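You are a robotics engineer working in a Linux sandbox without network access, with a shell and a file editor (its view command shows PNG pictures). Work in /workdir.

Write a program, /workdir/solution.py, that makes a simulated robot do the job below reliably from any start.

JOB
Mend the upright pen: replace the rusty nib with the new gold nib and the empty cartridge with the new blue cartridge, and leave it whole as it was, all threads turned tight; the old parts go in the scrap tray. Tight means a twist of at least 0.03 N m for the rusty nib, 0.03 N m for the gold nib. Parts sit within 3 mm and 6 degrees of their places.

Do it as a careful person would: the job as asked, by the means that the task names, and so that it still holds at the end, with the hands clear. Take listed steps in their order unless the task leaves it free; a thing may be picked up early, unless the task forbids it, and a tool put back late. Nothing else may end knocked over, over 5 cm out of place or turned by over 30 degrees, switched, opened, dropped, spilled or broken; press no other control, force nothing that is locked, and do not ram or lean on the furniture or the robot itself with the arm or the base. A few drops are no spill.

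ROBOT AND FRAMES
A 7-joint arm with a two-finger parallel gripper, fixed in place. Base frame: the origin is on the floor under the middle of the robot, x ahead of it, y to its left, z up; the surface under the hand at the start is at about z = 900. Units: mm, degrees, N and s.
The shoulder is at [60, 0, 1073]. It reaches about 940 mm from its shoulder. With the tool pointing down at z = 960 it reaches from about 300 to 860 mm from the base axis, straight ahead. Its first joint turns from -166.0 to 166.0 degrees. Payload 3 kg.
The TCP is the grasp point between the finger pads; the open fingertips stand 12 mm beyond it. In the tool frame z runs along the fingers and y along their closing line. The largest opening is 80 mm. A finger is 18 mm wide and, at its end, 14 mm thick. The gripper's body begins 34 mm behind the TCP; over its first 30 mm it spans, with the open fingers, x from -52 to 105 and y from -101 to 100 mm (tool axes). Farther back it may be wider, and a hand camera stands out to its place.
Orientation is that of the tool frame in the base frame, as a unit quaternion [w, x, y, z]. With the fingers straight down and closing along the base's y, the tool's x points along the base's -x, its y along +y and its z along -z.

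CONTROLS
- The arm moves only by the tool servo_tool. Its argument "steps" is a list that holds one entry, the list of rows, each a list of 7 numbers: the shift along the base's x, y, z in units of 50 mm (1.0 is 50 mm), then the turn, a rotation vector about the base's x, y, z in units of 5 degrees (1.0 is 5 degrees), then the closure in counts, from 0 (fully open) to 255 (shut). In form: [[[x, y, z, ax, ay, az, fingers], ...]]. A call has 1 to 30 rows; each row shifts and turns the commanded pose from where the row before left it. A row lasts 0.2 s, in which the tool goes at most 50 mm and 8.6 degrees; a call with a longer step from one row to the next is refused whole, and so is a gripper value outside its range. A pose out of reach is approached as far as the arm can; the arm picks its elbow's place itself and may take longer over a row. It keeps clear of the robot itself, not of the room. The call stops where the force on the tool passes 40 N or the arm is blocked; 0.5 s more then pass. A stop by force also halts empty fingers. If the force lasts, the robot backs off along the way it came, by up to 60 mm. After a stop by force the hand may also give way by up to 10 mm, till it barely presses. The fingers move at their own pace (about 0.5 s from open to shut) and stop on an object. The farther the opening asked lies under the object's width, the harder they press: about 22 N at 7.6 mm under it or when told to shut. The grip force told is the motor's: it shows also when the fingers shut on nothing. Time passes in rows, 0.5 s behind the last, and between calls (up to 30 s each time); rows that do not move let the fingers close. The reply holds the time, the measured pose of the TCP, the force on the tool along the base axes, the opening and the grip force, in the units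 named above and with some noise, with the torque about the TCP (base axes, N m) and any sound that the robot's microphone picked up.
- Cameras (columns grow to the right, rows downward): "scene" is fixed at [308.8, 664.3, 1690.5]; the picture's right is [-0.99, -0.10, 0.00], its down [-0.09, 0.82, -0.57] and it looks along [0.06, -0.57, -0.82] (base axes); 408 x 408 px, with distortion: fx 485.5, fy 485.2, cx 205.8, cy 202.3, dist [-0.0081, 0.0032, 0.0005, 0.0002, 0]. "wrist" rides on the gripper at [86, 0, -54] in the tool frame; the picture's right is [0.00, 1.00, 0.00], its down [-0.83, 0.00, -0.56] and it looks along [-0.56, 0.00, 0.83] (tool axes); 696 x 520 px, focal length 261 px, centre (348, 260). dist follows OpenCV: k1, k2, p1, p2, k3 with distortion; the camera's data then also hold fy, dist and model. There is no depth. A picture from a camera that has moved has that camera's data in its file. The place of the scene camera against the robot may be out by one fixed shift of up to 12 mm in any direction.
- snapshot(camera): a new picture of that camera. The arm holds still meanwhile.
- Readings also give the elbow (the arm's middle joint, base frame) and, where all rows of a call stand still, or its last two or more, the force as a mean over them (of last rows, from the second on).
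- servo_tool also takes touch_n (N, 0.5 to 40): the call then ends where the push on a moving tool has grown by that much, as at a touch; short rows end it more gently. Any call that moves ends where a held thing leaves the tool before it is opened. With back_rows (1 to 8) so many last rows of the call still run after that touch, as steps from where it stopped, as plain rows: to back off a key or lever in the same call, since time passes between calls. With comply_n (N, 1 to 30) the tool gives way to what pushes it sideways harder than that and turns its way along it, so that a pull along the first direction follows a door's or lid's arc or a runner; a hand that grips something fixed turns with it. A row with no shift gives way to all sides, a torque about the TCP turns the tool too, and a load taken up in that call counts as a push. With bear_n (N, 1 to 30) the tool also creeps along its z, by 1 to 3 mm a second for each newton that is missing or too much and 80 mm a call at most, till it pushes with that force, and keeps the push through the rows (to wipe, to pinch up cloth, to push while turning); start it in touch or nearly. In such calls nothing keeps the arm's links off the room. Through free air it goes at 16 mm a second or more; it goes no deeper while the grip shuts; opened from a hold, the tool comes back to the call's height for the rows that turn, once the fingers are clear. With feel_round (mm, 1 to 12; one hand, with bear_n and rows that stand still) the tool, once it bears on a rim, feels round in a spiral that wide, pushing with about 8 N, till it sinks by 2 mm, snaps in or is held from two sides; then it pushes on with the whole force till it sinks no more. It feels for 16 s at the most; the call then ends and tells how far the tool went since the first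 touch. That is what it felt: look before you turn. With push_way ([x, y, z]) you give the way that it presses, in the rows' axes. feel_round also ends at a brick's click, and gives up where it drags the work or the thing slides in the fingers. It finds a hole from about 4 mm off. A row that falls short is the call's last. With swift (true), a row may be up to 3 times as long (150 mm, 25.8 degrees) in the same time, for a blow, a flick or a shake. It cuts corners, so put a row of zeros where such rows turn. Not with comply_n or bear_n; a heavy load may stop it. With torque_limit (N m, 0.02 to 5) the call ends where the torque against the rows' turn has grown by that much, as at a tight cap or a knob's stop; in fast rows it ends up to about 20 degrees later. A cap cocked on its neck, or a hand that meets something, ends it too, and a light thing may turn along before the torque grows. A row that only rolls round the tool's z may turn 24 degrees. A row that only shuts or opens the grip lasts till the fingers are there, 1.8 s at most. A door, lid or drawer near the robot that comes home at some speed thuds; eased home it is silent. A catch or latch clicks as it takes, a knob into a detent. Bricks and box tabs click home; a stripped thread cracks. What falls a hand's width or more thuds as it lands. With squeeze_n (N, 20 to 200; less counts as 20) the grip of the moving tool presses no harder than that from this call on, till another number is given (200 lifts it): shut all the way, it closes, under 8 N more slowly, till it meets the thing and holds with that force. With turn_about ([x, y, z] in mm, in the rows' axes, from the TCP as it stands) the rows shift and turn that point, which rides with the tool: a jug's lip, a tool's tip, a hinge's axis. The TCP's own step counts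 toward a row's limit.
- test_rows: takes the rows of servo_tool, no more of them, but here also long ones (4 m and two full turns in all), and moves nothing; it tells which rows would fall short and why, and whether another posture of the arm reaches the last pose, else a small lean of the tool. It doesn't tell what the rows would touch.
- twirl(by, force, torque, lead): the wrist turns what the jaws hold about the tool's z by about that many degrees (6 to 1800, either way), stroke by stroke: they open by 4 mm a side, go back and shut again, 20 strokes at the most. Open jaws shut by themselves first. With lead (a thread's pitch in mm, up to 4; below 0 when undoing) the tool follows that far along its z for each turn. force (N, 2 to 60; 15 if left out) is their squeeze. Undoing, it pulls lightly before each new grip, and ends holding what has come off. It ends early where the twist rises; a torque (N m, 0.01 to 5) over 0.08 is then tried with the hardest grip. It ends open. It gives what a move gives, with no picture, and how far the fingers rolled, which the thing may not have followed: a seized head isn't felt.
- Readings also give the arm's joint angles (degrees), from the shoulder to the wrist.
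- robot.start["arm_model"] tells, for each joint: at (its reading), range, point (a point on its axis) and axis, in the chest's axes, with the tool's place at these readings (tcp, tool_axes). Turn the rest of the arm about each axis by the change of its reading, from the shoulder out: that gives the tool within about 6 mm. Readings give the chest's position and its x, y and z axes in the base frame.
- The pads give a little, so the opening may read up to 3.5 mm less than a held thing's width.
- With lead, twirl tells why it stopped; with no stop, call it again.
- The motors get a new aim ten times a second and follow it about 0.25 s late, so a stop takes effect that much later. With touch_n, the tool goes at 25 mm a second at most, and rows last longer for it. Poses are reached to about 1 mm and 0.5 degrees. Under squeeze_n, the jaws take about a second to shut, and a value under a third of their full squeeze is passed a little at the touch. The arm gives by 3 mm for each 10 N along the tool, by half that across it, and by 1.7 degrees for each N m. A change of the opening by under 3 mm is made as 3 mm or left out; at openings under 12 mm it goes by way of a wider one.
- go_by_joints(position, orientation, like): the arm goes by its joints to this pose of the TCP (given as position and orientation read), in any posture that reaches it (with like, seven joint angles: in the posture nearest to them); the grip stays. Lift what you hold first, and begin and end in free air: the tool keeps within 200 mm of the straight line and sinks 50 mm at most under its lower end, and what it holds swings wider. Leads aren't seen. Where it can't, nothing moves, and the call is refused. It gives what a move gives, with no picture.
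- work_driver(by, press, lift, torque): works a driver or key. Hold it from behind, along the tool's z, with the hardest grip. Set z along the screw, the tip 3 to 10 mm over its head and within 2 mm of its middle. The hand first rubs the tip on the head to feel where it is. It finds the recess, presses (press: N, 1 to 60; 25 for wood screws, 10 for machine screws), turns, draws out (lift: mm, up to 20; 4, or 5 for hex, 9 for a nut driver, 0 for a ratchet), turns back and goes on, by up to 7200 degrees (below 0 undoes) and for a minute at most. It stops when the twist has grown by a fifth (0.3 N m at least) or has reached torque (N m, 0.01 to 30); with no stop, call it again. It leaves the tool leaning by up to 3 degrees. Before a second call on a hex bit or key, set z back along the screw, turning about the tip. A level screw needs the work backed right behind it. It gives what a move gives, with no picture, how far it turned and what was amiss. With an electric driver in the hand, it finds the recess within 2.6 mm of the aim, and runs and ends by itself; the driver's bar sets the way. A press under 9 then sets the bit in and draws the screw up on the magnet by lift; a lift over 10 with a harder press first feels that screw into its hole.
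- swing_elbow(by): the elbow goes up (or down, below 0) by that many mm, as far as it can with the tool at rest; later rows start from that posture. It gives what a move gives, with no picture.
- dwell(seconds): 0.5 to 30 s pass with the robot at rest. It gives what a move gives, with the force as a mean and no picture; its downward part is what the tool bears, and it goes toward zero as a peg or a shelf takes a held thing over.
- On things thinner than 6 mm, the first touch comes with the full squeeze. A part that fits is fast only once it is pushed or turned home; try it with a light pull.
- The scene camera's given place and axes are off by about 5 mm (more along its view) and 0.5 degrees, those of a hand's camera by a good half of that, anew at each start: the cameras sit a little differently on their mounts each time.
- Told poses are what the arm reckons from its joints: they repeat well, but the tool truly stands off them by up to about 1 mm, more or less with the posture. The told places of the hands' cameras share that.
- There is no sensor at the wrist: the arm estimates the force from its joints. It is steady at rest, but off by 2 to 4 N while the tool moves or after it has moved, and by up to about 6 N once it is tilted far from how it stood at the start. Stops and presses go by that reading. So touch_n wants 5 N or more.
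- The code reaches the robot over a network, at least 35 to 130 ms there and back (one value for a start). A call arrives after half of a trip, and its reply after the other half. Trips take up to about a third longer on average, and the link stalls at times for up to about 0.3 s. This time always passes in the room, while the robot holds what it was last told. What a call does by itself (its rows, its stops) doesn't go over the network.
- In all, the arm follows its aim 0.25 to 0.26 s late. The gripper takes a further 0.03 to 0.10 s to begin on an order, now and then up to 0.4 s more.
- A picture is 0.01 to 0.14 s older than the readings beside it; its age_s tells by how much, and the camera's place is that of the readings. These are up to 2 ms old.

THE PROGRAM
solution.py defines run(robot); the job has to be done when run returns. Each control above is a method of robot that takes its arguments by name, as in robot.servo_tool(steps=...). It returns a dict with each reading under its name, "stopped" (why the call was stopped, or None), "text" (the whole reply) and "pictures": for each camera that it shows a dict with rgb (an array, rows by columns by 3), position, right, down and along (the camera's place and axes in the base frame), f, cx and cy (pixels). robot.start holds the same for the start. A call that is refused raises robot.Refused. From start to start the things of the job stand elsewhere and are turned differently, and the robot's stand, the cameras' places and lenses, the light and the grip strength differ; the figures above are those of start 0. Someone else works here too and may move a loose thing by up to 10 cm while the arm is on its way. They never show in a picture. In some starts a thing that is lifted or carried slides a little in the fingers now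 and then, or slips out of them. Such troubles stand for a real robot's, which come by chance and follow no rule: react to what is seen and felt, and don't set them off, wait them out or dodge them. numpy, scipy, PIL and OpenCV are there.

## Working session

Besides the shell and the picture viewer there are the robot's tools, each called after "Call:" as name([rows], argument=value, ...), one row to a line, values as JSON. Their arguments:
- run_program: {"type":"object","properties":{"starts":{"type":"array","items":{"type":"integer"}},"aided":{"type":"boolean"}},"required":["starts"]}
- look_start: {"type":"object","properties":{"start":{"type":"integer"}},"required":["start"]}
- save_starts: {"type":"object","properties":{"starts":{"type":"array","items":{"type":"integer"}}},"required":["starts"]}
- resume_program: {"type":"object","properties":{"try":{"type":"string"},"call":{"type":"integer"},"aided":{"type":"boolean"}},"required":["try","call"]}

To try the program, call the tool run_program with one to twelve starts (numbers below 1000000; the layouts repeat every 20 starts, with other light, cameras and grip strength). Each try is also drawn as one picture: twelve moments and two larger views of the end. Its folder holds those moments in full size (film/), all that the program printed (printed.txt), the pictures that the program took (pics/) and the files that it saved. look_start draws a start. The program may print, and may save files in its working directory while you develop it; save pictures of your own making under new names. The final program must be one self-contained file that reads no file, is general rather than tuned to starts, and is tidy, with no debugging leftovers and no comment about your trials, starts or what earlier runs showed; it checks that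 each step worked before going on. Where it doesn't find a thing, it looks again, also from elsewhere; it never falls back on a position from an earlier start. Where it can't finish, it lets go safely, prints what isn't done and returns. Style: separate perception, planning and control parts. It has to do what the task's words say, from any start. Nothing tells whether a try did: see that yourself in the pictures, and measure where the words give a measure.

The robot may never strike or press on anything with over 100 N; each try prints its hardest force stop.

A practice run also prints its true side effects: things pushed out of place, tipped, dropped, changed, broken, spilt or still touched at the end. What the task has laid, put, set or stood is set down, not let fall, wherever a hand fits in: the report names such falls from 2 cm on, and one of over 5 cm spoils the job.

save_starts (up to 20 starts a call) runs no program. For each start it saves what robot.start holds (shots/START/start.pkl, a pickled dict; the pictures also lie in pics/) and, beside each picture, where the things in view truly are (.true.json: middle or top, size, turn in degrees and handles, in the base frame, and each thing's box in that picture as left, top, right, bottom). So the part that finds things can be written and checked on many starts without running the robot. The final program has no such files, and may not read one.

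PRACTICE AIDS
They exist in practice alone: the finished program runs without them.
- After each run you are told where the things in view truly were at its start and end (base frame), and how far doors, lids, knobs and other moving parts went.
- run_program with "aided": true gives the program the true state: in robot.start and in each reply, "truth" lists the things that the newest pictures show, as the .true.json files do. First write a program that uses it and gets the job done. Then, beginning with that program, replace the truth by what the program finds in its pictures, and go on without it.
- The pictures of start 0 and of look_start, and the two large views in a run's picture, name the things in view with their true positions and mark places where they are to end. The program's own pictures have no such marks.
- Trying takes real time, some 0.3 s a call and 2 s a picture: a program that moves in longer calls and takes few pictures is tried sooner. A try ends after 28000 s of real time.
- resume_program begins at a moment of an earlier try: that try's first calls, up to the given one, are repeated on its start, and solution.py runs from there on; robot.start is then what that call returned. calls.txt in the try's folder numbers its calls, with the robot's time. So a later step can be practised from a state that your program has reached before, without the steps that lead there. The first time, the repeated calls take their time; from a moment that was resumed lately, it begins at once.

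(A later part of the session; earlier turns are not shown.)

```bash
cd /workdir && cat src/d_arm.py && cat dev/t7.py
```

```text
# ---------------------------------------------------------------------------------------------
# Control: the arm
# ---------------------------------------------------------------------------------------------

class Arm:
    """Turns poses into servo rows and keeps track of the commanded pose, which rows build on."""

    ROW_MM, ROW_DEG, MAX_ROWS = 50.0, 5.0, 30

    def __init__(self, robot):
        self.robot = robot
        self.closure, self.held = 0, None
        self.shoulder = np.add(robot.start["chest position"], robot.start["arm_model"]["point"][0])
        self.take(robot.start)
        self.aim_here()

    def take(self, reply):
        self.reply = reply
        self.pos = np.array(reply["position"], float)
        w, x, y, z = reply["orientation"]
        self.rot = Rotation.from_quat([x, y, z, w]).as_matrix()
        self.force = np.array(reply.get("mean force", reply["wrist_force"]), float)
        self.width = reply["width"]

    def aim_here(self):
        self.aim_pos, self.aim_rot = self.pos.copy(), self.rot.copy()

    def side(self, point):
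        """Direction in which a point lies from the shoulder."""
        return bearing(point - self.shoulder)

    @property
    def yaw(self):
        """The hand's turn about the vertical, counted through the whole range of the last joint."""
        rough = self.side(self.pos) - self.reply["joint angles"][6]
        return rough + wrapped(bearing(self.aim_rot[:, 1]) - 90 - rough)

    def follow(self, poses, rest=0, **options):
        """One row for each pose, then rows at rest. Tells whether nothing stopped the arm."""
        rows = []
        for pos, rot in poses:
            shift, twist = (pos - self.aim_pos) / self.ROW_MM, turn_between(self.aim_rot, rot) / self.ROW_DEG
            rows.append([*map(float, shift), *map(float, twist), self.closure])
            self.aim_pos, self.aim_rot = np.array(pos, float), rot
        rows += [[0.0] * 6 + [self.closure]] * rest
        for first in range(0, len(rows), self.MAX_ROWS):
            self.take(self.robot.servo_tool(steps=[rows[first:first + self.MAX_ROWS]], **options))
            stopped = self.reply["stopped"] or "out of reach" in self.reply["text"]
            if stopped:
                self.aim_here()
            if self.held and self.width < 2.5:
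                part, self.held = self.held, None
                raise Lost(f"the {part.name} slipped out of the fingers")
            if stopped:
                return False
        return True

    def line(self, pos=None, rot=None, step=25.0, start=None):
        """Poses along a straight line from the commanded pose (or from start)."""
        pos0, rot0 = start or (self.aim_pos, self.aim_rot)
        shift = np.zeros(3) if pos is None else pos - pos0
        twist = np.zeros(3) if rot is None else turn_between(rot0, rot)
        count = int(np.ceil(max(np.linalg.norm(shift) / step, np.linalg.norm(twist) / 8, 1e-6)))
        return [(pos0 + shift * k / count, turn(twist * k / count) @ rot0) for k in range(1, count + 1)]

    def move(self, pos=None, rot=None, step=25.0, rest=0, **options):
        return self.follow(self.line(pos, rot, step), rest, **options)

    def shift(self, by, step=25.0, rest=0, **options):
        return self.move(self.aim_pos + by, None, step, rest, **options)

    def roll(self, angle, advance=0.0, step=15.0):
        """Turn about the tool's own axis (anticlockwise from above) while backing along it."""
        pos, rot, axis = self.aim_pos, self.aim_rot, -self.aim_rot[:, 2]
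        count = max(1, int(np.ceil(abs(angle) / step)))
        return self.follow([(pos + axis * advance * k / count, turn(axis * angle * k / count) @ rot)
                            for k in range(1, count + 1)])

    def twirl(self, angle, torque):
        """Tighten what the jaws hold, and let go. Tells whether it took this torque and hardly turned."""
        self.take(self.robot.twirl(by=angle, force=60, torque=torque, lead=1.0))
        self.aim_here()
        return "rose to the torque" in str(self.reply["stopped"]) and abs(self.reply["fingers rolled"]) < 20

    def feel_round(self, width):
        """Bear on a rim and feel for the hole in a spiral this wide."""
        self.follow([], rest=3, bear_n=8, feel_round=width)
        self.aim_here()

    def can_reach(self, yaw, poses):
        """Whether the arm could turn to this yaw on its way to the first pose and go on through the others."""
        rows, (pos, rot) = [], (self.aim_pos, self.aim_rot)
        for k, (next_pos, next_rot) in enumerate(poses):
            twist = turn_between(rot, next_rot) if k else UP * (yaw - self.yaw)
            rows.append([*map(float, (next_pos - pos) / self.ROW_MM), *map(float, twist / self.ROW_DEG), self.closure])
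            pos, rot = next_pos, next_rot
        return "would fall short" not in self.robot.test_rows(steps=[rows])

    def by_joints(self, pos, yaw, like):
        x, y, z, w = Rotation.from_matrix(hand_frame(yaw)).as_quat()
        self.take(self.robot.go_by_joints(position=[*map(float, pos)], orientation=[*map(float, (w, x, y, z))],
                                          like=[*map(float, like)]))
        self.aim_here()
        if self.reply["stopped"]:
            raise Trouble("the arm was stopped on its way")

    def reach_out(self, pos, yaw):
        """Go to a pose high over the bench and stand there with the elbow upright."""
        side = self.side(pos)
        if self.can_reach(self.yaw, [(pos, self.aim_rot)]):
            self.move(pos)
        else:
            self.round_the_mast(side)
        self.by_joints(pos, yaw, [side, -10, 0, 115, 0, 77, side - yaw])

    def round_the_mast(self, side):
        """Back away from the mast on the robot's stand, fold the arm and swing it through to the front."""
        def place(angle, radius):
            return self.shoulder + heading(angle) * radius + UP * 150

        self.shift(heading(bearing(self.pos - self.reply["elbow"]) + 90) * 150 - UP * 20)
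        self.by_joints(place(190, 410) - UP * 25, 80, [120, -40, 50, 125, 35, 95, 110])
        for angle in (160, side):
            self.by_joints(place(angle, 110), angle - 90, [angle, -81, 0, 148, 0, 113, 90])

    def travel(self, pos, yaw, height, pitch=0.0):
        """Rise to this height, cross to above pos while turning to this yaw, pitch the hand and sink to pos."""
        height = max(height, pos[2])
        yaw0 = self.yaw
        poses = self.line(at_height(self.aim_pos, max(height, self.aim_pos[2])))
        poses += self.line(None, hand_frame(yaw0), start=poses[-1])
        start, way = poses[-1][0], at_height(pos, height) - poses[-1][0]
        count = int(np.ceil(max(np.linalg.norm(way) / 30, abs(yaw - yaw0) / 8, 1)))
        poses += [(start + way * k, hand_frame(yaw0 + (yaw - yaw0) * k)) for k in np.arange(1, count + 1) / count]
        if pitch:
            poses += self.line(None, hand_frame(yaw, pitch), start=poses[-1])
        poses += self.line(pos, start=poses[-1])
        if not self.follow(poses, rest=1):
            raise Trouble("the arm could not get to where it has to work")

    def settle(self, pos, rot, tip=0.0, within=0.7):
        """In free air, creep until the point this far along the fingers is where that pose puts it."""
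        goal = pos + rot[:, 2] * tip
        for _ in range(6):
            miss = goal - (self.pos + self.rot[:, 2] * tip)
            twist = turn_between(self.rot, rot)
            if np.linalg.norm(miss[:2]) < within and abs(miss[2]) < 1 and np.linalg.norm(twist) < 0.7:
                break
            twist = twist * (np.linalg.norm(twist) > 0.45)
            swing = np.cross(np.radians(twist), self.rot[:, 2] * tip)
            self.move(self.aim_pos + 0.6 * (miss - swing), turn(twist) @ self.aim_rot, rest=1)
        self.aim_pos, self.aim_rot = self.pos + miss, self.rot.copy()

    def open(self, width):
        """Set the opening; fingers that cling to what they held are asked for more."""
        for asked in range(int(width), 81, 8):
            self.closure = int(round(255 * (1 - asked / 80)))
            self.follow([], rest=2)
            if self.width > width - 3:
                return
        raise Trouble("the fingers do not open")

    def shut(self):
        self.closure = 255
        self.follow([], rest=4)
import sys; sys.path.insert(0,'/workdir/dev')
from drops import cases
import pickle,time,collections,numpy as np
sys.path.insert(0,'/workdir'); import solution as S
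from solution import *
class FA:
    yaw=60.; held=None
    def side(s,p): return bearing(p-np.array([60,0,0]))
def job(c,part):
    j=Job.__new__(Job); j.arm=FA(); T=c['T']; j.pen=j.socket=c['far'][0]['pen']; j.stand=90 if j.pen[0]>300 else 135
    A={}
    for s in c['S']:
        for t in s['truth']:
            if 'centre' in t and 'goal' not in t['name']: A.setdefault(t['name'],t)
    j.block=at_height(A['spares block']['centre'],0),heading(A['spares block']['yaw']); j.tray=at_height(A['scrap tray']['centre'],0),A['scrap tray']['yaw']; j.scrapped=[]
    j.seated,j.pen_top={'cap':({NEW_NIB,NEW_CARTRIDGE},1040),'rusty nib':({CAP,NEW_NIB,NEW_CARTRIDGE},998),'empty cartridge':({CAP,NEW_NIB,NEW_CARTRIDGE},980),'blue cartridge':({CAP,NEW_NIB},980),'gold nib':({CAP},998)}[part.name]
    return j
def test(j,part,foot,axis):
    if axis[2]==1:
        try: choose_yaw(foot+UP*part.hang,j.arm.side(foot),part.width+14,j.obstacles(but=foot),60); return 'std'
        except Trouble: pass
    P=picking_plans(part,foot,axis,j.arm.side(foot),j.obstacles(but=foot if axis[2]==1 else None))
    for pick in P:
        rot=hand_frame(*pick[:2]); put=next(j.put_down_plans(part,(foot-pick[2])@rot,axis@rot),None)
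        if put: return 'ok %d>%d'%(pick[1],put[1])
    return 'noput' if P else 'nopick'
def scatter(j,part,rng):
    """a level pose on the bench near the way that the part is carried"""
    a,b=(j.pen,j.tray[0]) if part in TRAY_SPOTS else (j.pen,j.seat(part))
    balls=j.obstacles()
    while True:
        m=a+(b-a)*rng.uniform(0,1)+np.r_[rng.normal(0,35,2),0]; ax=heading(rng.uniform(0,360)); foot=at_height(m,900+part.width/2)-ax*part.length/2
        pts=np.linspace(*part.ends(foot,ax),15)
        if inside_by(m[None],*j.tray,TRAY_HALF)>0 or inside_by(m[None],j.block[0],bearing(j.block[1]),BLOCK_HALF)>0 or apart(m,j.pen)<35: continue
        if (np.linalg.norm(pts[:,None]-balls[:,:3],axis=2)-balls[:,3]).min()>part.width/2-1: return foot,ax
if __name__=='__main__':
    from multiprocessing import Pool
    C=cases()
    def go(i):
        c=C[i]; part=[p for p in SHAPES if p.name==c['part'].name][0]; j=job(c,part); rng=np.random.default_rng(i)
        return part.name,[test(j,part,*scatter(j,part,rng)).split()[0] for _ in range(4)]
    t0=time.time(); R=collections.defaultdict(collections.Counter)
    for n,r in Pool(2).map(go,range(len(C))): R[n].update(r)
    print(dict(R),time.time()-t0)
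```

```bash
cd /workdir && sed -n 1,420p src/e_job.py
```

```text
# ---------------------------------------------------------------------------------------------
# Control: the job
# ---------------------------------------------------------------------------------------------

class Job:
    """The steps of the repair, and what is known about where things stand."""

    STROKE = 250.0

    def __init__(self, robot):
        self.robot, self.arm = robot, Arm(robot)
        self.mount = np.zeros(6)
        self.pen = self.socket = self.stand = self.block = self.tray = self.clip = None
        self.pen_top = CAP.home + CAP.length
        self.seated = {NEW_CARTRIDGE, NEW_NIB}
        self.scrapped = []
        self.hang = self.clip_turn = 0.0

    # ---- what stands where ----

    def seat(self, part):
        middle, way = self.block
        return middle + way * SEATS[part].along

    def seat_look(self, part):
        return SEATS[part].filled if part in self.seated else SEATS[part].empty

    def tray_spot(self, part):
        middle, angle = self.tray
        return at_height(middle, TRAY_FLOOR + part.width / 2) + heading(angle) * TRAY_SPOTS.get(part, 0)

    def standing(self):
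        """Balls that fill the parts in the spares block."""
        return [posts([self.seat(part)], part.width / 2 + 2, SEATS[part].floor + part.length) for part in self.seated]

    def obstacles(self, but=None):
        """Everything that stands up from the bench, except what stands at the place but."""
        middle, way = self.block
        things = [posts([self.pen], 10, self.pen_top), *self.standing(), *self.scrapped,
                  posts(perimeter(self.socket, self.stand, STAND_HALF - 3, 10), 4, STAND_TOP),
                  posts(perimeter(middle, bearing(way), BLOCK_HALF - 3), 4, BLOCK_TOP),
                  posts(perimeter(*self.tray, TRAY_HALF + 2), 4, TRAY_RIM)]
        return np.vstack([balls for balls in things if but is None or apart(balls[:, :3], but).max() > 8])

    @property
    def cruise(self):
        """Height at which the hand and what it holds pass over everything."""
        tallest = max(self.pen_top, SEATS[NEW_NIB].floor + NEW_NIB.length)
        return max(BENCH + 165, tallest + (self.hang + 25 if self.arm.held else FINGERTIP + 16))

    def easy_yaw(self, place):
        """The hand's yaw, or the nearest one that is well within the wrist's range at this place."""
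        side = self.arm.side(place)
        return float(np.clip(self.arm.yaw, side - 90, side + 180))

    # ---- looking ----

    def look(self):
        return View(self.robot.snapshot(camera="wrist")["pictures"]["wrist"], self.mount, (self.arm.pos, self.arm.rot))

    def look_from(self, place, yaws, higher=0.0):
        views = []
        for yaw in yaws:
            self.arm.travel(at_height(place, self.cruise + higher), yaw, self.cruise)
            views.append(self.look())
        return views

    def look_round(self, place, higher=0.0):
        """Views from above a place from four sides."""
        yaws = self.arm.side(place) + np.array([-90, 0, 90, 180])
        return self.look_from(place, yaws if self.arm.yaw < yaws.mean() else yaws[::-1], higher)

    def look_twice(self, place, yaw):
        """Views from above a place from two sides, the last at this yaw."""
        firsts = [first for first in (yaw - 80, yaw + 80) if YAW_RANGE[0] < first - self.arm.side(place) < YAW_RANGE[1]]
        return self.look_from(place, [min(firsts, key=lambda first: abs(first - self.arm.yaw)), yaw])

    def find_pen(self):
        """Get a rough place on which two pictures agree, then measure the pen from above."""
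        arm = self.arm
        hint = spot_pen([View(self.robot.start["pictures"]["scene"])], arm.shoulder, 850)
        guesses = [] if hint is None else [hint]
        for side in [arm.side(guess) for guess in guesses] + [50, 75, 25, 0, -25, -50, -75]:
            arm.reach_out(at_height(arm.shoulder + heading(side) * 350, BENCH + 330), side)
            pen = spot_pen([self.look()], arm.pos, 450)
            if pen is None:
                continue
            if any(apart(pen, guess) < 45 for guess in guesses):
                views = self.look_round(pen)
                pen = spot_pen(views, pen, 30)
                if pen is not None:
                    fit = fit_rods(views, [CAPPED_PEN, BARREL], [pen, pen], calibrate=True)
                    self.pen = self.socket = fit.places[0]
                    self.stand = spot_stand(views, self.pen)
                    self.clip = spot_clip(views, self.pen, CAP.home)
                    if fit.share > 0.5 and self.clip is not None:
                        return views
            else:
                guesses.append(pen)
        raise Trouble("the pen was not found")

    def block_looks(self):
        return [(SEATS[part].along, self.seat_look(part)) for part in SEATS]

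    def measure_block(self, near):
        """From right above. Tells whether the block is there, with its seats filled as they should be."""
        views, looks = self.look_round(near), self.block_looks()
        rough = spot_block(views, looks, near, 80, self.pen)
        for way in (rough[1], -rough[1]) if rough else ():
            fit = fit_rods(views, [rod for _, rod in looks], [rough[0] + way * along for along, _ in looks], True)
            if fit.share > 0.5:
                self.block = fit.places[1], heading(bearing(fit.places[0] - fit.places[1]))
                return True
        return False

    def find_block(self, views, near):
        """Find the spares block in these views or else from higher up."""
        for higher in (90, 170, None):
            rough = spot_block(views, self.block_looks(), near, 330, self.pen)
            if rough and self.measure_block(rough[0]):
                return
            if higher:
                views = self.look_round(near, higher)
        raise Trouble("the spares block was not found")

    def find_tray(self, views, near):
        """Find the tray in these views or else from higher up."""
        for higher in (90, 170, None):
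            tray = spot_tray(views, near, 330)
            if tray:
                self.tray = tray
                return
            if higher:
                views = self.look_round(near, higher)
        raise Trouble("the scrap tray was not found")

    def spot_loose(self, views, part, near, reach):
        return spot_part(views, part, near, reach, np.vstack([posts([self.pen], 10, MOUTH + 4), *self.standing()]))

    def find_loose(self, part, near):
        """Foot and axis of a part that is somewhere round this place, and close views of it."""
        for place, higher in (near, 60), (near, 170), (self.block[0], 60), (self.tray[0], 60), (self.pen, 170):
            pose = self.spot_loose(self.look_round(place, higher), part, place, 190 + higher)
            for _ in range(3):
                if pose is None:
                    break
                rough = part.ends(*pose)
                views = self.look_round(rough.mean(axis=0), max(0, rough[:, 2].max() + 35 - self.cruise))
                pose = self.spot_loose(views, part, rough.mean(axis=0), 60)
                if pose and apart(part.ends(*pose).mean(axis=0), rough.mean(axis=0)) < 15:
                    return *resting(views, part, *pose), views
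        raise Trouble(f"the {part.name} got lost and was not found again")

    def lies_in_tray(self, part):
        self.measure_tray()
        middle, angle = self.tray
        pose = self.spot_loose(self.look_twice(middle, self.easy_yaw(middle)), part, middle, 80)
        if pose is None or inside_by(part.ends(*pose), middle, angle, TRAY_HALF) < -3:
            return False
        self.scrapped.append(np.column_stack([np.linspace(*part.ends(*pose), 12), [part.width / 2] * 12]))
        return True

    def measure_tray(self):
        """From right above, since it may have been moved."""
        for _ in range(3):
            middle = self.tray[0]
            views = self.look_from(middle, [self.easy_yaw(middle)])
            self.find_tray(views, middle)
            if apart(self.tray[0], middle) < 20:
                return
        raise Trouble("the scrap tray does not stay where it was seen")

    def measure_seat(self, part, clip=None):
        """Place of a seat in the block, or of the part in it, and the yaw to work there at."""
        for _ in range(3):
            place = self.seat(part)
            yaw = choose_yaw(at_height(place, SEATS[part].floor + part.hang), self.arm.side(place), part.opening,
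                             self.obstacles(but=place), self.arm.yaw, clip)
            views = self.look_twice(place, yaw)
            self.measure_held(views)
            fit = fit_rods(views, [self.seat_look(part)], [place])
            if fit.share > 0.6 and apart(fit.places[0], place) < 4:
                return fit.places[0], yaw
            self.find_block(views, place)
        raise Trouble(f"the place of the {part.name} in the spares block was not found")

    def measure_barrel(self, yaw):
        """The barrel has play in the stand, so it is measured anew each time. If it leans, returns which way."""
        for look in (lambda: self.look_twice(self.socket, yaw), lambda: self.look_round(self.socket)):
            views = look()
            self.measure_held(views)
            fit = fit_rods(views, [BARREL], [self.socket], leaning=True)
            lean = fit.places[0] + fit.slope * (MOUTH - BARREL.low) - self.socket
            leans = np.linalg.norm(lean) > 2.4 and not self.arm.held
            if not leans:
                fit = fit_rods(views, [BARREL], fit.places)
            if fit.share > 0.5 and apart(fit.places[0], self.socket) < 4:
                self.pen = fit.places[0]
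                return lean if leans else None
        raise Trouble("the barrel does not stand in its stand")

    def measure_held(self, views):
        """Note the new hang of a carried part if it has slid."""
        if self.arm.held:
            hang = spot_foot(views, self.arm.held)
            if 3.5 < abs(hang - self.hang) < np.inf:
                self.hang = hang

    # ---- handling ----

    def holds(self, part):
        return -2.5 < self.arm.width - part.width < 1.8

    @property
    def foot(self):
        """Height of the held part's foot."""
        return self.arm.pos[2] - self.hang

    def grip(self, part, pos, yaw):
        """Come down round a standing part and shut the fingers. Tells whether they hold it."""
        arm = self.arm
        arm.open(part.width + 14)
        over = at_height(pos, pos[2] - part.hang + part.length + FINGERTIP + 10)
        arm.travel(over, yaw, self.cruise if apart(arm.pos, pos) > 5 else over[2])
        if arm.move(pos, step=5, touch_n=10):
            arm.settle(pos, hand_frame(yaw))
            arm.shut()
            if self.holds(part):
                return True
            arm.open(part.width + 14)
        arm.move(over)
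        return False

    def lift(self, part):
        """Carry the gripped part straight up, clear of everything."""
        self.arm.held, self.hang = part, part.hang
        self.arm.move(at_height(self.arm.aim_pos, self.cruise), step=12)

    def release(self, part):
        self.arm.held = None
        self.arm.open(part.opening)

    def lean(self, force, angle, limit):
        """Tip the gripped pen along the closing line, from this angle on, until it binds with this force."""
        arm = self.arm
        pivot, pos, rot, way = at_height(self.pen, PIVOT), arm.aim_pos, arm.aim_rot, arm.aim_rot[:, 1]
        unloaded = arm.force @ way
        while True:
            tip = turn(np.cross(UP, way) * angle)
            arm.move(pivot + tip @ (pos - pivot), tip @ rot, step=3, rest=2)
            if unloaded - arm.force @ way >= force or angle >= limit:
                return angle
            angle += 0.75

    def straighten(self):
        """Undo a lean."""
        height = PIVOT + np.linalg.norm(self.arm.aim_pos - at_height(self.pen, PIVOT))
        self.arm.move(at_height(self.pen, height), hand_frame(self.arm.yaw), step=3)

    def band(self):
        """Height of the barrel's band; a leaning hand tips the barrel about half as far as itself."""
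        return band_height(self.look(), self.pen, (UP - self.arm.aim_rot[:, 2]) / 2)

    def regrip(self, part, angle, height):
        """Let go of a part in the pen, roll back by this angle and grip it again."""
        arm = self.arm
        yaw = arm.yaw + angle
        arm.open(part.width + 14)
        arm.roll(angle, step=22)
        arm.settle(at_height(self.pen, height), hand_frame(yaw))
        arm.shut()
        if not self.holds(part):
            raise Trouble(f"the {part.name} could not be gripped again")

    def lower(self, place, yaw, start, end, force):
        """Lower the held part's foot from one height toward another, until it meets with this force."""
        arm, over = self.arm, at_height(place, start + self.hang)
        if apart(arm.pos, place) > 6 or self.foot > start + 6:
            arm.travel(over, yaw, self.cruise)
        else:
            arm.move(at_height(arm.aim_pos, over[2]))
        arm.settle(over, hand_frame(yaw), self.hang, within=0.45)
        arm.move(at_height(arm.aim_pos, end + self.hang - 2 - 0.3 * force), step=2, touch_n=force)

    def lower_onto_pen(self, yaw, passed, force=7):
        """Lower the held part onto the pen until its foot is under this height; if it lands sooner, try beside."""
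        for spread in (1.2, 1.6, 2.4):
            self.measure_barrel(yaw)
            start = self.pen_top + 8
            for aim in search_pattern(self.pen, yaw, spread):
                self.lower(aim, yaw, start, passed, force)
                if self.foot < passed:
                    return
                start = self.foot + 4
        raise Trouble(f"the {self.arm.held.name} does not go onto the pen")

    def park_cap(self):
        """Stand the held cap in its close hole in the spares block, and see that it stays there."""
        floor = SEATS[CAP].floor
        for _ in range(5):
            hole, yaw = self.measure_seat(CAP)
            self.lower(hole, yaw, BLOCK_TOP + 8, floor - 4, 7)
            if self.foot > floor + 6:
                self.arm.feel_round(3)
            if self.foot < floor + 6:
                self.release(CAP)
                self.seated.add(CAP)
                if self.measure_block(self.block[0]):
                    return
                self.seated.remove(CAP)
                raise Lost("the cap does not stand in the spares block")
        raise Trouble("the cap does not go into the spares block")

    def stand_pen(self, yaw):
        """Measure the pen, and set it upright between the flat pads should it have been left leaning."""
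        arm, grip = self.arm, at_height(self.socket, max(LEDGE, self.pen_top - 28))
        for _ in range(4):
            lean = self.measure_barrel(yaw)
            if lean is None:
                return
            across = min(yaw_choices(arm.side(self.socket)),
                         key=lambda choice: abs(wrapped(choice - bearing(lean) - 90, 180)) + abs(choice - yaw) / 30)
            arm.open(46)
            arm.travel(at_height(grip, self.pen_top + FINGERTIP + 8), across, arm.aim_pos[2])
            arm.move(grip, step=5, touch_n=10)
            arm.settle(grip, hand_frame(across), within=0.45)
            arm.shut()
            arm.shift(-UP * 8, step=1, touch_n=5)
            arm.open(46)
        raise Trouble("the pen does not stay upright")

    def push_down(self, height, force, step=1.5):
        """Sink until the push has grown to this force, expected with the TCP at this height."""
        self.arm.move(at_height(self.arm.aim_pos, height - 8 - 0.3 * force), step=step, touch_n=force)

    def press_home(self, part, foot):
        """Press the released part's top with the shut fingertips; their height tells whether it is home."""
        arm, height = self.arm, part.home + part.length + FINGERTIP
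        over = at_height(self.pen, foot + part.length + FINGERTIP + 10)
        arm.move(over + UP * 8)
        arm.shut()
        for force in (22, 30, 38):
            arm.settle(over, arm.aim_rot)
            self.push_down(height, force)
            proud = arm.pos[2] - height
            arm.move(over)
            if abs(proud) < 2:
                return
        raise Trouble(f"the {part.name} stands {proud:.1f} mm off its seat")

    def pull_off(self, part, yaw, force, limit, stages):
        """Pull a push-fitted part off the barrel, which the lean holds back."""
        arm, pos = self.arm, at_height(self.pen, part.home + part.hang)
        for attempt in range(4):
            if not self.grip(part, pos, yaw):
                pos = pos + UP * (arm.width > part.width)
                continue
            self.lean(force + 4 * attempt, 4, limit + attempt)
            start, axis, band = arm.aim_pos, -arm.aim_rot[:, 2], self.band()
            if all(arm.move(start + axis * length, step=4) and self.band() < band + 4 for length in stages):
                self.straighten()
                if self.holds(part):
                    return
            else:
                arm.move(start, step=2, touch_n=30)
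                self.straighten()
        raise Trouble(f"the {part.name} does not come off")

    def take_from_block(self, part):
        """Grip a part in its seat."""
        for _ in range(3):
            place, yaw = self.measure_seat(part)
            if part is CAP:
                clip = spot_clip(self.look_round(place), place, SEATS[CAP].floor)
                place, yaw = self.measure_seat(part, clip)
                self.clip_turn = 0 if clip is None else clip - yaw
            if self.grip(part, at_height(place, SEATS[part].floor + part.hang), yaw):
                return self.seated.remove(part)
        raise Trouble(f"the {part.name} could not be taken from the spares block")

    def lay_in_tray(self):
        """Lay the held part into the tray."""
        arm, part = self.arm, self.arm.held
        self.measure_tray()
        spot = self.tray_spot(part)
        for yaw, arc in laying_plans(part, self.hang, self.tray, spot, arm.side(spot), self.obstacles()):
            over, rot = at_height(arc[0], self.cruise), hand_frame(yaw, LAY_PITCH)
            steeper = hand_frame(yaw, LAY_PITCH + 8)
            if arm.can_reach(yaw, [(over, hand_frame(yaw)), (over, rot), (arc[0], rot), (arc[-1], steeper)]):
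                break
        else:
            raise Trouble("the hand has no room at the scrap tray")
        arm.travel(over, yaw, self.cruise, LAY_PITCH)
        arm.move(arc[0] + UP * 20, step=15)
        arm.follow(arm.line(arc[0], step=4) + [(pos, rot) for pos in arc[1:]], touch_n=15)
        if arm.pos[2] > arc[0][2] + 20:
            raise Trouble(f"the {part.name} did not get into the tray")
        self.release(part)
        arm.travel(at_height(arm.aim_pos, self.cruise), yaw, self.cruise)

    def scrap(self, part):
        """Lift the gripped part and lay it into the tray; the repair goes on even if it stays lost."""
        def deliver():
            if self.arm.held:
                self.lay_in_tray()
            if not self.lies_in_tray(part):
                raise Lost(f"the {part.name} is not in the scrap tray")

        try:
            self.carry(part, deliver)
        except Trouble as trouble:
            if self.arm.held:
                raise
            if not self.lies_in_tray(part):
                print(f"Not done: scrapping the {part.name}, since {trouble}.")

    # ---- parts that get lost ----
```

```bash
cd /workdir && sed -n 420,640p src/e_job.py
```

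```text
    def carry(self, part, deliver):
        """Lift the gripped part and deliver it; whenever it gets lost on the way, take it up and begin again."""
        for take in [self.lift] + [self.retrieve] * 5:
            try:
                take(part)
                return deliver()
            except Lost as lost:
                print(f"Looking again: {lost}.")
        raise Trouble(f"the {part.name} got lost too often")

    def retrieve(self, part):
        """End up holding a lost part as usual; scrap that lies is laid into the tray at once."""
        arm, near = self.arm, self.arm.pos
        for _ in range(6):
            foot, axis, views = self.find_loose(part, near)
            if axis[2] == 1 and self.take_standing(part, foot, views):
                return self.lift(part)
            near = self.set_right(part, foot, axis)
            if part in TRAY_SPOTS and apart(near, self.tray_spot(part)) < 1:
                return
        raise Trouble(f"the {part.name} could not be taken up again")

    def take_standing(self, part, foot, views):
        """Grip a free-standing part from above, if the hand has room. Tells whether it is held."""
        pos = foot + UP * part.hang
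        clip = spot_clip(views, at_height(foot, 0), foot[2]) if part is CAP else None
        try:
            yaw = choose_yaw(pos, self.arm.side(foot), part.width + 14, self.obstacles(but=foot), self.arm.yaw, clip)
        except Trouble:
            return False
        self.clip_turn = 0 if clip is None else clip - yaw
        return self.grip(part, pos, yaw)

    def reaches(self, yaw, pitch, pos):
        over, rot = at_height(pos, self.cruise), hand_frame(yaw, pitch)
        return self.arm.can_reach(yaw, [(over, hand_frame(yaw)), (over, rot), (pos - UP * 8, rot)])

    def put_down_plans(self, part, foot, axis):
        """For a part with this foot and axis in the tool frame: scrap may lie in the tray, else it stands on the block."""
        (middle, way), balls, pitch = self.block, self.obstacles(), upright_pitch(axis)
        if part in TRAY_SPOTS:
            spot, point = self.tray_spot(part), part.ends(foot, axis).mean(axis=0)
            yield from placing_plans(point, wrapped(pitch + 90, 180), [spot], self.arm.side(spot), part.opening, balls)
        spots = [spot for spot in at_height(middle, BLOCK_TOP) + BLOCK_SPOTS @ turn(UP * bearing(way)).T
                 if all(apart(spot, self.seat(other)) > part.width / 2 + SEATS[other].empty.radius + 3 for other in SEATS)]
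        if abs(pitch) < 92:
            yield from placing_plans(foot, pitch, spots, self.arm.side(middle), part.opening, balls)

    def set_right(self, part, foot, axis):
        """Pick a part up as it lies and put it down properly. Returns where to look for it then."""
        arm = self.arm
        for pick in picking_plans(part, foot, axis, arm.side(foot), self.obstacles(but=foot if axis[2] == 1 else None)):
            rot = hand_frame(*pick[:2])
            plans = islice(self.put_down_plans(part, (foot - pick[2]) @ rot, axis @ rot), 4)
            put = next((plan for plan in plans if self.reaches(*plan)), None)
            if put and self.reaches(*pick):
                break
        else:
            raise Trouble(f"the hand has no room where the {part.name} lies")
        arm.open(part.width + 10)
        self.sink(*pick, 12)
        if arm.pos[2] > pick[2][2] + 5:
            return foot
        arm.shut()
        if not -2.5 < arm.width - part.width < 5:
            self.release(part)
            return foot
        arm.held, self.hang = part, part.length
        arm.move(at_height(arm.aim_pos, self.cruise), step=12)
        self.sink(*put[:2], put[2] - UP * 8, 6)
        self.release(part)
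        arm.move(at_height(arm.aim_pos, self.cruise), step=12)
        return self.tray_spot(part) if apart(arm.pos, self.tray[0]) < 60 else arm.pos

    def sink(self, yaw, pitch, pos, force):
        """Come down toward pos with a pitched hand, until it meets with this force."""
        arm = self.arm
        arm.travel(at_height(pos, self.cruise), yaw, self.cruise, pitch)
        if arm.move(pos + UP * 20, step=5, touch_n=12):
            arm.settle(pos + UP * 20, hand_frame(yaw, pitch))
            arm.move(pos, step=2, touch_n=force)

    # ---- the steps ----

    def survey(self):
        views = self.find_pen()
        self.find_block(views, self.pen)
        self.find_tray(views, self.pen)

    def take_cap_off(self):
        arm = self.arm
        yaw = choose_yaw(at_height(self.pen, CAP.home + CAP.hang), arm.side(self.pen), CAP.opening,
                         self.obstacles(but=self.pen), arm.yaw, self.clip)
        self.pull_off(CAP, yaw, 11, 7.5, [14])
        self.pen_top = OLD_NIB.home + OLD_NIB.length
        self.carry(CAP, self.park_cap)

    def unscrew_old_nib(self):
        arm, height = self.arm, OLD_NIB.home + OLD_NIB.hang
        yaw = arm.side(self.pen) - 75
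        self.stand_pen(yaw)
        if not any(self.grip(OLD_NIB, at_height(self.pen, height), yaw) for _ in range(2)):
            raise Trouble("the rusty nib could not be gripped")
        band, angle = self.band(), 4
        for stroke in range(1, 16):
            angle = self.lean(7 if stroke < 7 else 12, angle, 8 if stroke < 7 else 10)
            arm.roll(self.STROKE, self.STROKE / 360)
            if stroke * self.STROKE > THREAD_TURN:
                arm.shift(-arm.aim_rot[:, 2] * 4, step=2)
                self.straighten()
                arm.shift(UP * 8, step=4)
                if self.band() < band + 4 and self.holds(OLD_NIB):
                    self.pen_top = OLD_CARTRIDGE.home + OLD_CARTRIDGE.length
                    return self.scrap(OLD_NIB)
                arm.shift(-UP * 12, step=2, touch_n=8)
            else:
                self.straighten()
            self.regrip(OLD_NIB, -self.STROKE, height + min(stroke * self.STROKE, THREAD_TURN) / 360)
        raise Trouble("the rusty nib does not come off")

    def pull_old_cartridge(self):
        yaw = self.easy_yaw(self.pen)
        self.stand_pen(yaw)
        self.pull_off(OLD_CARTRIDGE, yaw, 7, 8.5, [10, 30, 58])
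        self.pen_top = MOUTH
        self.scrap(OLD_CARTRIDGE)

    def fit_new_cartridge(self):
        arm = self.arm
        self.stand_pen(self.easy_yaw(self.pen))
        self.take_from_block(NEW_CARTRIDGE)
        self.carry(NEW_CARTRIDGE, lambda: self.lower_onto_pen(self.easy_yaw(self.pen), LEDGE - 8, force=24))
        arm.move(at_height(arm.aim_pos, MOUTH + FINGERTIP + 30), step=2.5, rest=2, touch_n=32)
        arm.move(at_height(arm.aim_pos, MOUTH + FINGERTIP), step=2.5, touch_n=32)
        if self.foot > LEDGE - 15:
            raise Trouble("the blue cartridge jams in the barrel")
        self.release(NEW_CARTRIDGE)
        self.pen_top = NEW_CARTRIDGE.home + NEW_CARTRIDGE.length
        self.press_home(NEW_CARTRIDGE, self.foot)

    def screw_new_nib(self):
        arm, height = self.arm, NEW_NIB.home + NEW_NIB.hang
        self.stand_pen(self.easy_yaw(self.pen))
        self.take_from_block(NEW_NIB)
        yaw = arm.side(self.pen) + 165
        self.carry(NEW_NIB, lambda: self.lower_onto_pen(yaw, MOUTH + 6))
        self.push_down(NEW_NIB.home + self.hang + 3, 5, step=1)
        arm.held, self.pen_top = None, NEW_NIB.home + NEW_NIB.length + 3
        angle, strokes = 4, int(THREAD_TURN // self.STROKE)
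        for stroke in range(1, strokes + 1):
            angle = self.lean(3, angle, 6)
            arm.roll(-self.STROKE, -self.STROKE / 360)
            self.straighten()
            self.regrip(NEW_NIB, self.STROKE, height + (THREAD_TURN - stroke * self.STROKE) / 360)
        for attempt in range(12):
            angle = self.lean(min(4 + attempt, 9), angle - 0.75, min(7.5 + attempt / 2, 10))
            tight = arm.twirl(45, 0.055)
            arm.open(NEW_NIB.width + 14)
            self.straighten()
            self.regrip(NEW_NIB, 0 if tight else yaw - arm.yaw, height)
            if tight:
                self.pen_top = NEW_NIB.home + NEW_NIB.length
                return self.release(NEW_NIB)
        raise Trouble("the gold nib does not get tight")

    def put_cap_on(self):
        def deliver():
            yaw = min(yaw_choices(self.arm.side(self.pen)),
                      key=lambda choice: abs(wrapped(choice + self.clip_turn - self.clip)))
            self.lower_onto_pen(yaw, MOUTH + 16)

        self.stand_pen(self.easy_yaw(self.pen))
        self.take_from_block(CAP)
        self.carry(CAP, deliver)
        self.push_down(CAP.home + self.hang, 26)
        self.release(CAP)
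        self.pen_top = CAP.home + CAP.length
        self.press_home(CAP, self.foot)
        self.stand_pen(self.easy_yaw(self.pen))

    def stand_clear(self):
        """Lay down what is still carried, let go of anything else and rise."""
        arm, part = self.arm, self.arm.held
        if part:
            try:
                self.lay_in_tray()
                print(f"The {part.name} was laid into the scrap tray.")
            except (Trouble, self.robot.Refused) as trouble:
                print(f"The {part.name} could not be laid down: {trouble}.")
        if not arm.held and arm.closure == 255:
            arm.open(34)
        arm.move(at_height(arm.aim_pos, max(arm.aim_pos[2], self.cruise + 70)))


def run(robot):
    job = Job(robot)
    steps = [("finding the things", job.survey),
             ("taking the cap off", job.take_cap_off),
             ("scrapping the rusty nib", job.unscrew_old_nib),
             ("scrapping the empty cartridge", job.pull_old_cartridge),
             ("fitting the blue cartridge", job.fit_new_cartridge),
             ("screwing the gold nib tight", job.screw_new_nib),
             ("putting the cap on", job.put_cap_on)]
    for done, (_, step) in enumerate(steps):
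        try:
            step()
        except (Trouble, robot.Refused) as trouble:
            print(f"Stopped: {trouble}. Not done: {', '.join(name for name, _ in steps[done:])}.")
            break
    else:
        print("The pen is mended.")
    job.stand_clear()
```

```bash
cd /workdir && cat src/b_see.py
```

```text
# ---------------------------------------------------------------------------------------------
# Perception
# ---------------------------------------------------------------------------------------------

def ramp(value, low, high):
    return np.clip((value - low) / (high - low), 0, 1)


def grid(centre, reach, step):
    """Places on the floor plane in a square round a point."""
    x, y = np.meshgrid(*[np.arange(-reach, reach + 1e-6, step)] * 2)
    return np.column_stack([x.ravel() + centre[0], y.ravel() + centre[1], np.zeros(x.size)])


def ring(radius, z, count=12):
    return np.array([heading(angle) * radius + UP * z for angle in np.arange(count) * 360 / count])


class View:
    """One picture and its camera. mount is the camera's shift and turn off its told place, hand the tool's pose."""

    def __init__(self, picture, mount=None, hand=None):
        self.mount, self.hand = np.zeros(6) if mount is None else mount, hand
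        self.origin = np.array(picture["position"], float)
        self.axes = np.column_stack([picture["right"], picture["down"], picture["along"]])
        self.focal, self.centre = picture["f"], np.array([picture["cx"], picture["cy"]])
        rgb = cv2.GaussianBlur(picture["rgb"].astype(np.float32), (0, 0), 0.7)
        red, green, blue = np.log(rgb + 6).transpose(2, 0, 1)
        self.maps = {
            "green": rgb[..., 1].copy(),
            "dark": -green,
            "dull": -blue,
            "pale": 2.5 * blue,
            "warm": red - blue,
            "cool": blue - red,
            "ruddy": 1.5 * (red - green),
            "red": ramp(red - green, 0.55, 0.8) * ramp(blue - green, -0.8, -0.5),
            "blue": ramp(blue - np.maximum(red, green), 0.2, 0.55),
            "gold": ramp(green - blue, 0.65, 0.95) * (1 - ramp(red - green, 0.55, 0.75)),
            "rust": ramp(red - green, 0.45, 0.65) * ramp(green - blue, 0.1, 0.35),
            "tint": np.hypot(red - green, blue - green),
        }

    def project(self, points, mount=None):
        """Pixels of points; NaN for points behind the camera."""
        mount = self.mount if mount is None else mount
        local = ((points - self.origin) @ self.axes - mount[:3]) @ turn(mount[3:])
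        depth = np.where(local[..., 2:] > 10, local[..., 2:], np.nan)
        return self.centre + self.focal * local[..., :2] / depth

    def at(self, name, pixels):
        """A map's values at pixels; NaN outside the picture."""
        flat = np.nan_to_num(pixels.reshape(-1, 2), nan=-9.0) - 0.5
        values = map_coordinates(self.maps[name], flat.T[::-1], order=1, cval=np.nan)
        return values.reshape(pixels.shape[:-1])

    def sample(self, name, points):
        return self.at(name, self.project(points))

    def across(self, points):
        """Level directions square to the lines of sight."""
        return unit(np.cross(UP, points - self.origin))


def mean_seen(values, least=0.5):
    """Mean over the first axis of what is in the picture; NaN where too little is."""
    values = np.asarray(values)
    seen = np.isfinite(values)
    mean = np.nansum(values, axis=0) / np.maximum(seen.sum(axis=0), 1)
    return np.where(seen.mean(axis=0) >= least, mean, np.nan)


def rod_score(view, rod, places):
    """How well a rod or a hole stands out from what is beside it, at each place; 1 at best."""
    if rod.low == rod.high:
        inside, beside = (mean_seen(view.sample(rod.colour, places + ring(radius, rod.low, 8)[:, None]), 1)
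                          for radius in (rod.radius / 2, rod.radius + 4))
        return np.clip(inside - beside, -1, 1)
    aside = view.across(places) * (1.6 * rod.radius + 3)
    axis = places + UP * np.linspace(rod.low, rod.high, 8)[:, None, None]
    beside = np.maximum(view.sample(rod.colour, axis + aside), view.sample(rod.colour, axis - aside))
    return mean_seen(np.clip(view.sample(rod.colour, axis) - beside, -1, 1), 0.9)


def spot_pen(views, near, reach):
    """The capped pen: a red bar that rises from a dark stand."""
    places = grid(near, reach, min(4, reach / 20))
    whole = Rod("red", 8, STAND_TOP + 4, CAP.home + CAP.length - 2)
    scores = np.nan_to_num(mean_seen([rod_score(view, whole, places) for view in views]))
    places, scores = places[scores > 0.3], scores[scores > 0.3]
    stand, bench = (mean_seen([mean_seen(view.sample("dark", places + points[:, None])) for view in views])
                    for points in (ring(24, STAND_TOP), ring(75, BENCH)))
    scores = np.nan_to_num(scores * ramp(stand - bench, 0.1, 0.5))
    return places[scores.argmax()] if np.any(scores > 0.3) else None


def spot_stand(views, pen):
    """Long direction of the pen's dark stand, which is that of its two bright screws."""
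    ways = ring(1, 0, 180)
    shown = [view.sample("pale", at_height(pen, STAND_TOP) + ways * by) for view in views for by in (-26, -24, 24, 26)]
    return bearing(ways[np.nansum(shown, axis=0).argmax()])


def spot_block(views, looks, near, reach, pen):
    """Middle and direction of the spares block, from the view that shows its row of seats best.

    looks pairs each seat's distance along the block with the rod that shows there.
    """
    step, found, least = 2.0, None, 0.5
    places = grid(near, reach, step)
    size = int(np.sqrt(len(places)))
    for view in views:
        maps = [np.nan_to_num(rod_score(view, rod, places) * (apart(places, pen) > 40)).reshape(size, size)
                for _, rod in looks]
        for angle in range(0, 360, 3):
            shifts = [np.rint(-heading(angle)[1::-1] * along / step).astype(int) for along, _ in looks]
            scores = np.mean([np.roll(scores, shift, (0, 1)) for scores, shift in zip(maps, shifts)], axis=0)
            if scores.max() > least:
                found, least = (places[scores.argmax()], heading(angle)), scores.max()
    return found


def outline(rod, place, radius, view):
    """Points on a rod's two sides, or on its rim if it has no length, with their outward and along directions."""
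    if rod.low == rod.high:
        out = ring(1, 0, 32)
        return at_height(place, rod.low) + out * radius, out, np.cross(UP, out)
    toward = view.origin[:2] - place[:2]
    angle = np.degrees(np.arccos(min(1, radius / np.linalg.norm(toward))))
    out = np.repeat([heading(bearing(toward) + angle), heading(bearing(toward) - angle)], 14, axis=0)
    heights = np.tile(np.linspace(rod.low, rod.high, 14), 2)
    return at_height(place, 0) + out * radius + UP * heights[:, None], out, np.tile(UP, (28, 1))


def find_edges(view, points, out, along, window, mount):
    """Near each point of a dark thing's outline, the pixel where the picture brightens outward."""
    pixels = view.project(points, mount)
    tangent = view.project(points + along, mount) - pixels
    tangent /= np.linalg.norm(tangent, axis=1, keepdims=True)
    normal = tangent[:, ::-1] * [1, -1]
    normal *= np.sign(np.sum(normal * (view.project(points + out, mount) - pixels), axis=1))[:, None]
    steps = np.arange(-window - 1, window + 1.01, 0.125)
    profile = np.mean([view.at("green", (pixels + tangent * k)[:, None] + normal[:, None] * steps[:, None])
                       for k in (-1, 0, 1)], axis=0)
    rise = np.nan_to_num(profile[:, 16:] - profile[:, :-16])
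    contrast = rise / np.nan_to_num(profile[:, :-16] + 15, nan=1)
    steps = steps[8:-8]
    near_peak = np.abs(steps - steps[contrast.argmax(axis=1)][:, None]) < 1.5
    offset = steps[np.where(near_peak, rise, 0).argmax(axis=1)]
    found = (contrast.max(axis=1) > 0.15) & (np.abs(offset) < window)
    return pixels + normal * offset[:, None], normal, found


@dataclass(frozen=True)
class Fit:
    """Places of fitted rods, their level shift per mm of height, and the least share of an outline that was seen."""
    places: list
    slope: np.ndarray
    share: float


def fit_rods(views, rods, places, calibrate=False, leaning=False):
    """Fit a rigid group of dark upright rods, first guessed at places, to the edges in several views.

    With calibrate, the camera's mount, which the views share, is corrected too; with leaning, the rods may lean.
    """
    mount = views[0].mount
    start = np.concatenate([mount, places[0][:2], [0, 0, 0], [rod.radius for rod in rods]])
    leeway = np.array(([3] * 3 + [0.3] * 3 if calibrate else [1e-3] * 6) + [20, 20, 10]
                      + [0.2 if leaning else 1e-5] * 2 + [0.3] * len(rods))
    pairs = [(k, view) for k in range(len(rods)) for view in views]

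    def place(values, k):
        return at_height(values[6:8], 0) + turn(UP * values[8]) @ (places[k] - places[0])

    def model(values, k, view):
        points, out, along = outline(rods[k], place(values, k), values[11 + k], view)
        return points + at_height(values[9:11], 0) * (points[:, 2:] - rods[k].low), out, along

    def misses(values):
        return [np.where(found, np.sum(normal * (edge - view.project(model(values, k, view)[0], values[:6])), axis=1),
                         np.nan) for (k, view), (edge, normal, found) in zip(pairs, edges)]

    values = start
    for window in (10, 6, 3, 2) if calibrate else (6, 3, 2):
        edges = [find_edges(view, *model(values, k, view), window, values[:6]) for k, view in pairs]
        values = start + leeway * least_squares(
            lambda x: np.concatenate([np.nan_to_num(np.concatenate(misses(start + leeway * x))), x]),
            (values - start) / leeway, loss="soft_l1", f_scale=window / 6).x
    share = np.array([np.mean(np.abs(miss) < 1) for miss in misses(values)]).reshape(len(rods), -1).mean(axis=1).min()
    if calibrate and share > 0.5:
        mount[:] = values[:6]
    return Fit([place(values, k) for k in range(len(rods))], at_height(values[9:11], 0), share)


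def spot_tray(views, near, reach):
    """Middle and long direction of the grey tray on the wooden bench."""
    step = 3.0
    places = grid(near, reach, step)
    greys = []
    for view in views:
        pixels = view.project(places + UP * (TRAY_FLOOR + 4))
        pixels[pixels[:, 1] > FINGERTIP_ROW] = np.nan
        warm, dark, tint = (view.at(name, pixels) for name in ("warm", "dark", "tint"))
        greys.append(ramp(np.nanmedian(warm) - warm, 0.15, 0.3) * (1 - ramp(tint, 0.25, 0.35))
                     * (1 - ramp(dark - np.nanmedian(dark), 0.9, 1.3)))
    grey = np.nan_to_num(mean_seen(greys, 0.01)).reshape(int(np.sqrt(len(places))), -1)
    cells = grid((0, 0), 105, step)
    angles, scores = range(0, 180, 3), []
    for angle in angles:
        beyond = (np.abs(cells @ turn(UP * angle))[:, :2] - TRAY_HALF).max(axis=1)
        inside, round_it = beyond < 4, (beyond > 7) & (beyond < 22)
        kernel = (inside / inside.sum() - round_it / round_it.sum()).reshape(int(np.sqrt(len(cells))), -1)
        scores.append(cv2.filter2D(grey, -1, kernel, borderType=cv2.BORDER_CONSTANT).ravel())
    k, cell = np.unravel_index(np.argmax(scores), np.shape(scores))
    return (places[cell], angles[k]) if scores[k][cell] > 0.6 else None


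def spot_clip(views, cap, foot):
    """Direction in which the gold clip stands out from an upright cap whose foot is at this height."""
    ways = ring(1, 0, 72)
    scores = []
    for view in views:
        gold = mean_seen([view.sample("gold", cap + ways * 11 + UP * (foot + z)) for z in range(36, 62, 3)])
        scores.append(np.where(ways @ heading(bearing(view.origin - cap)) > -0.2, gold, np.nan))
    scores = np.nan_to_num(mean_seen(scores, 0.01))
    return bearing(scores ** 4 @ ways) if scores.max() > 0.3 else None


def colour_end(view, colour, start, way, lengths, aside):
    """The first of these lengths along a line at which a colour ends, on the line and beside it."""
    line = start + way * lengths[:, None]
    shown = np.mean([view.sample(colour, line + aside * k) for k in (-1, -0.5, 0, 0.5, 1)], axis=0)
    before = np.interp(lengths - 4, lengths, shown)
    ends = lengths[before - shown > 0.55]
    return ends[0] if len(ends) else np.inf


def band_height(view, pen, axis=UP):
    """Height at which the barrel's red gives way to its gold band, with the pen leaning along axis."""
    front = at_height(pen, PIVOT) + heading(bearing(view.origin - pen)) * 6.5
    return PIVOT + colour_end(view, "red", front, axis, np.arange(21, 100, 0.25), view.across(front) * 3)


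def spot_foot(views, part):
    """How far beyond the TCP the held part's foot is; infinite if that cannot be seen."""
    depths = np.arange(part.hang - 16, part.hang + 26, 0.25)
    return part.trim + min(colour_end(view, part.colour, pos + rot[:, 0] * part.width / 2, rot[:, 2], depths,
                                      rot[:, 1] * part.width / 8) for view in views for pos, rot in [view.hand])


def shape_score(view, rods, feet, axes, slack):
    """For each foot and axis, how well the sides and ends of these rods show within slack; 1 at best."""
    def step(rod, edges, out):
        inside, outside = (view.sample(rod.colour, edges + out * by) for by in (-min(slack, rod.radius), slack))
        return np.tanh(1.2 * (inside - outside))

    aside, steps = unit(np.cross(axes, view.origin - feet)), []
    for rod in rods:
        line = feet + axes * np.linspace(rod.low + 2, rod.high - 2, int((rod.high - rod.low) / 12) + 2)[:, None, None]
        front = feet + np.cross(aside, axes) * rod.radius
        steps += list(np.minimum(*[step(rod, line + way * rod.radius, way) for way in (aside, -aside)]))
        steps += [step(rod, front + axes * rod.low, -axes), step(rod, front + axes * rod.high, axes)]
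    return mean_seen(steps, 0.9)


def mark_score(views, part, taken):
    """A function that tells how well all views show a thin thing of the part's colour at points off the taken balls."""
    for view in views:
        size = 2 * int(part.width * view.focal / (view.origin[2] - BENCH - 90)) + 1
        view.maps["mark"] = cv2.morphologyEx(view.maps[MARKS[part][0]], cv2.MORPH_TOPHAT, np.ones((size, size)))
    tree = KDTree(taken[:, :3])

    def score(points):
        free = np.isinf(tree.query(points, distance_upper_bound=taken[:, 3].max() + 2)[0])
        return free * np.nan_to_num(mean_seen([np.minimum(view.sample("mark", points), 1) for view in views], 0.7))

    return score


def climb(score, place, axis, freedom):
    """The best place and axis near these, by a narrowing random search; freedom scales the axis' changes."""
    random = np.random.default_rng(0)
    for spread in np.geomspace(4, 0.2, 14):
        shifts, tilts = random.normal(size=(2, 150, 3)) * spread
        tried = place + shifts, unit(axis + tilts * freedom / 25)
        scores = score(*tried, max(spread, 2))
        place, axis = (each[np.argsort(scores)[-8:]].mean(axis=0) for each in tried)
    return scores.max(), place, unit(axis)


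def spot_part(views, part, near, reach, taken):
    """Foot and axis of a loose part that stands, lies level or, if that fits clearly better, leans."""
    def score(marks, axes, slack):
        feet = marks - axes * MARKS[part][1]
        scores = np.nan_to_num(mean_seen([shape_score(view, SHAPES[part], feet, axes, slack) for view in views]))
        return scores * (feet[:, 2] > BENCH - 8)

    marked = mark_score(views, part, taken)
    places = np.vstack([grid(near, reach, 3) + UP * z for z in np.arange(BENCH + part.width / 2, MOUTH + 60, 5)])
    shown = marked(places)
    places = places[np.argsort(-shown)[:min(2000, 1 + np.count_nonzero(shown > shown.max() / 2))]]
    places = places[::len(places) // 400 + 1]
    slanting = unit(np.vstack([ring(1, rise, 30) for rise in (-0.3, 0.3, 1.2)]))
    found, least = None, 0.12
    for ways, freedom, weight in (UP[None], 0, 1), (ring(1, 0, 30), 1 - UP, 1), (slanting, 1, 0.88):
        marks, axes = np.repeat(places, len(ways), axis=0), np.tile(ways, (len(places), 1))
        scores = score(marks, axes, 4)
        for _ in range(3):
            best = scores.argmax()
            scores[(np.linalg.norm(marks - marks[best], axis=1) < 25) & (axes @ axes[best] > 0.9)] = -1
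            fit, mark, axis = climb(score, marks[best], axes[best], freedom)
            fit *= weight * min(1, 2 * marked(mark + np.outer([-3, 0, 3], axis)).max())
            if fit > least:
                found, least = (mark - axis * MARKS[part][1], axis), fit
    return found


def resting(views, part, foot, axis):
    """A spotted pose made good: a standing foot is on a known level, and a cartridge's narrow neck is its top."""
    def width(view, along):
        line = foot + axis * along + unit(np.cross(axis, view.origin - foot)) * np.arange(-5, 5.1, 0.25)[:, None]
        shown = view.sample(SHAPES[part][0].colour, line)
        return np.count_nonzero(shown > (min(shown[0], shown[-1]) + shown.max()) / 2)

    def narrowing(end, inward):
        return np.median([width(view, end + inward * (7 + by)) - width(view, end + inward * by)
                          for view in views for by in (1, 2, 3, 4)])

    if axis[2] == 1:
        return next((at_height(foot, level) for level in (BENCH, BLOCK_TOP) if abs(foot[2] - level) < 10), foot), axis
    if part in (OLD_CARTRIDGE, NEW_CARTRIDGE) and axis[2] < 0.5 and narrowing(0, 1) > narrowing(part.length, -1):
        return foot + axis * part.length, -axis
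    return foot, axis
```

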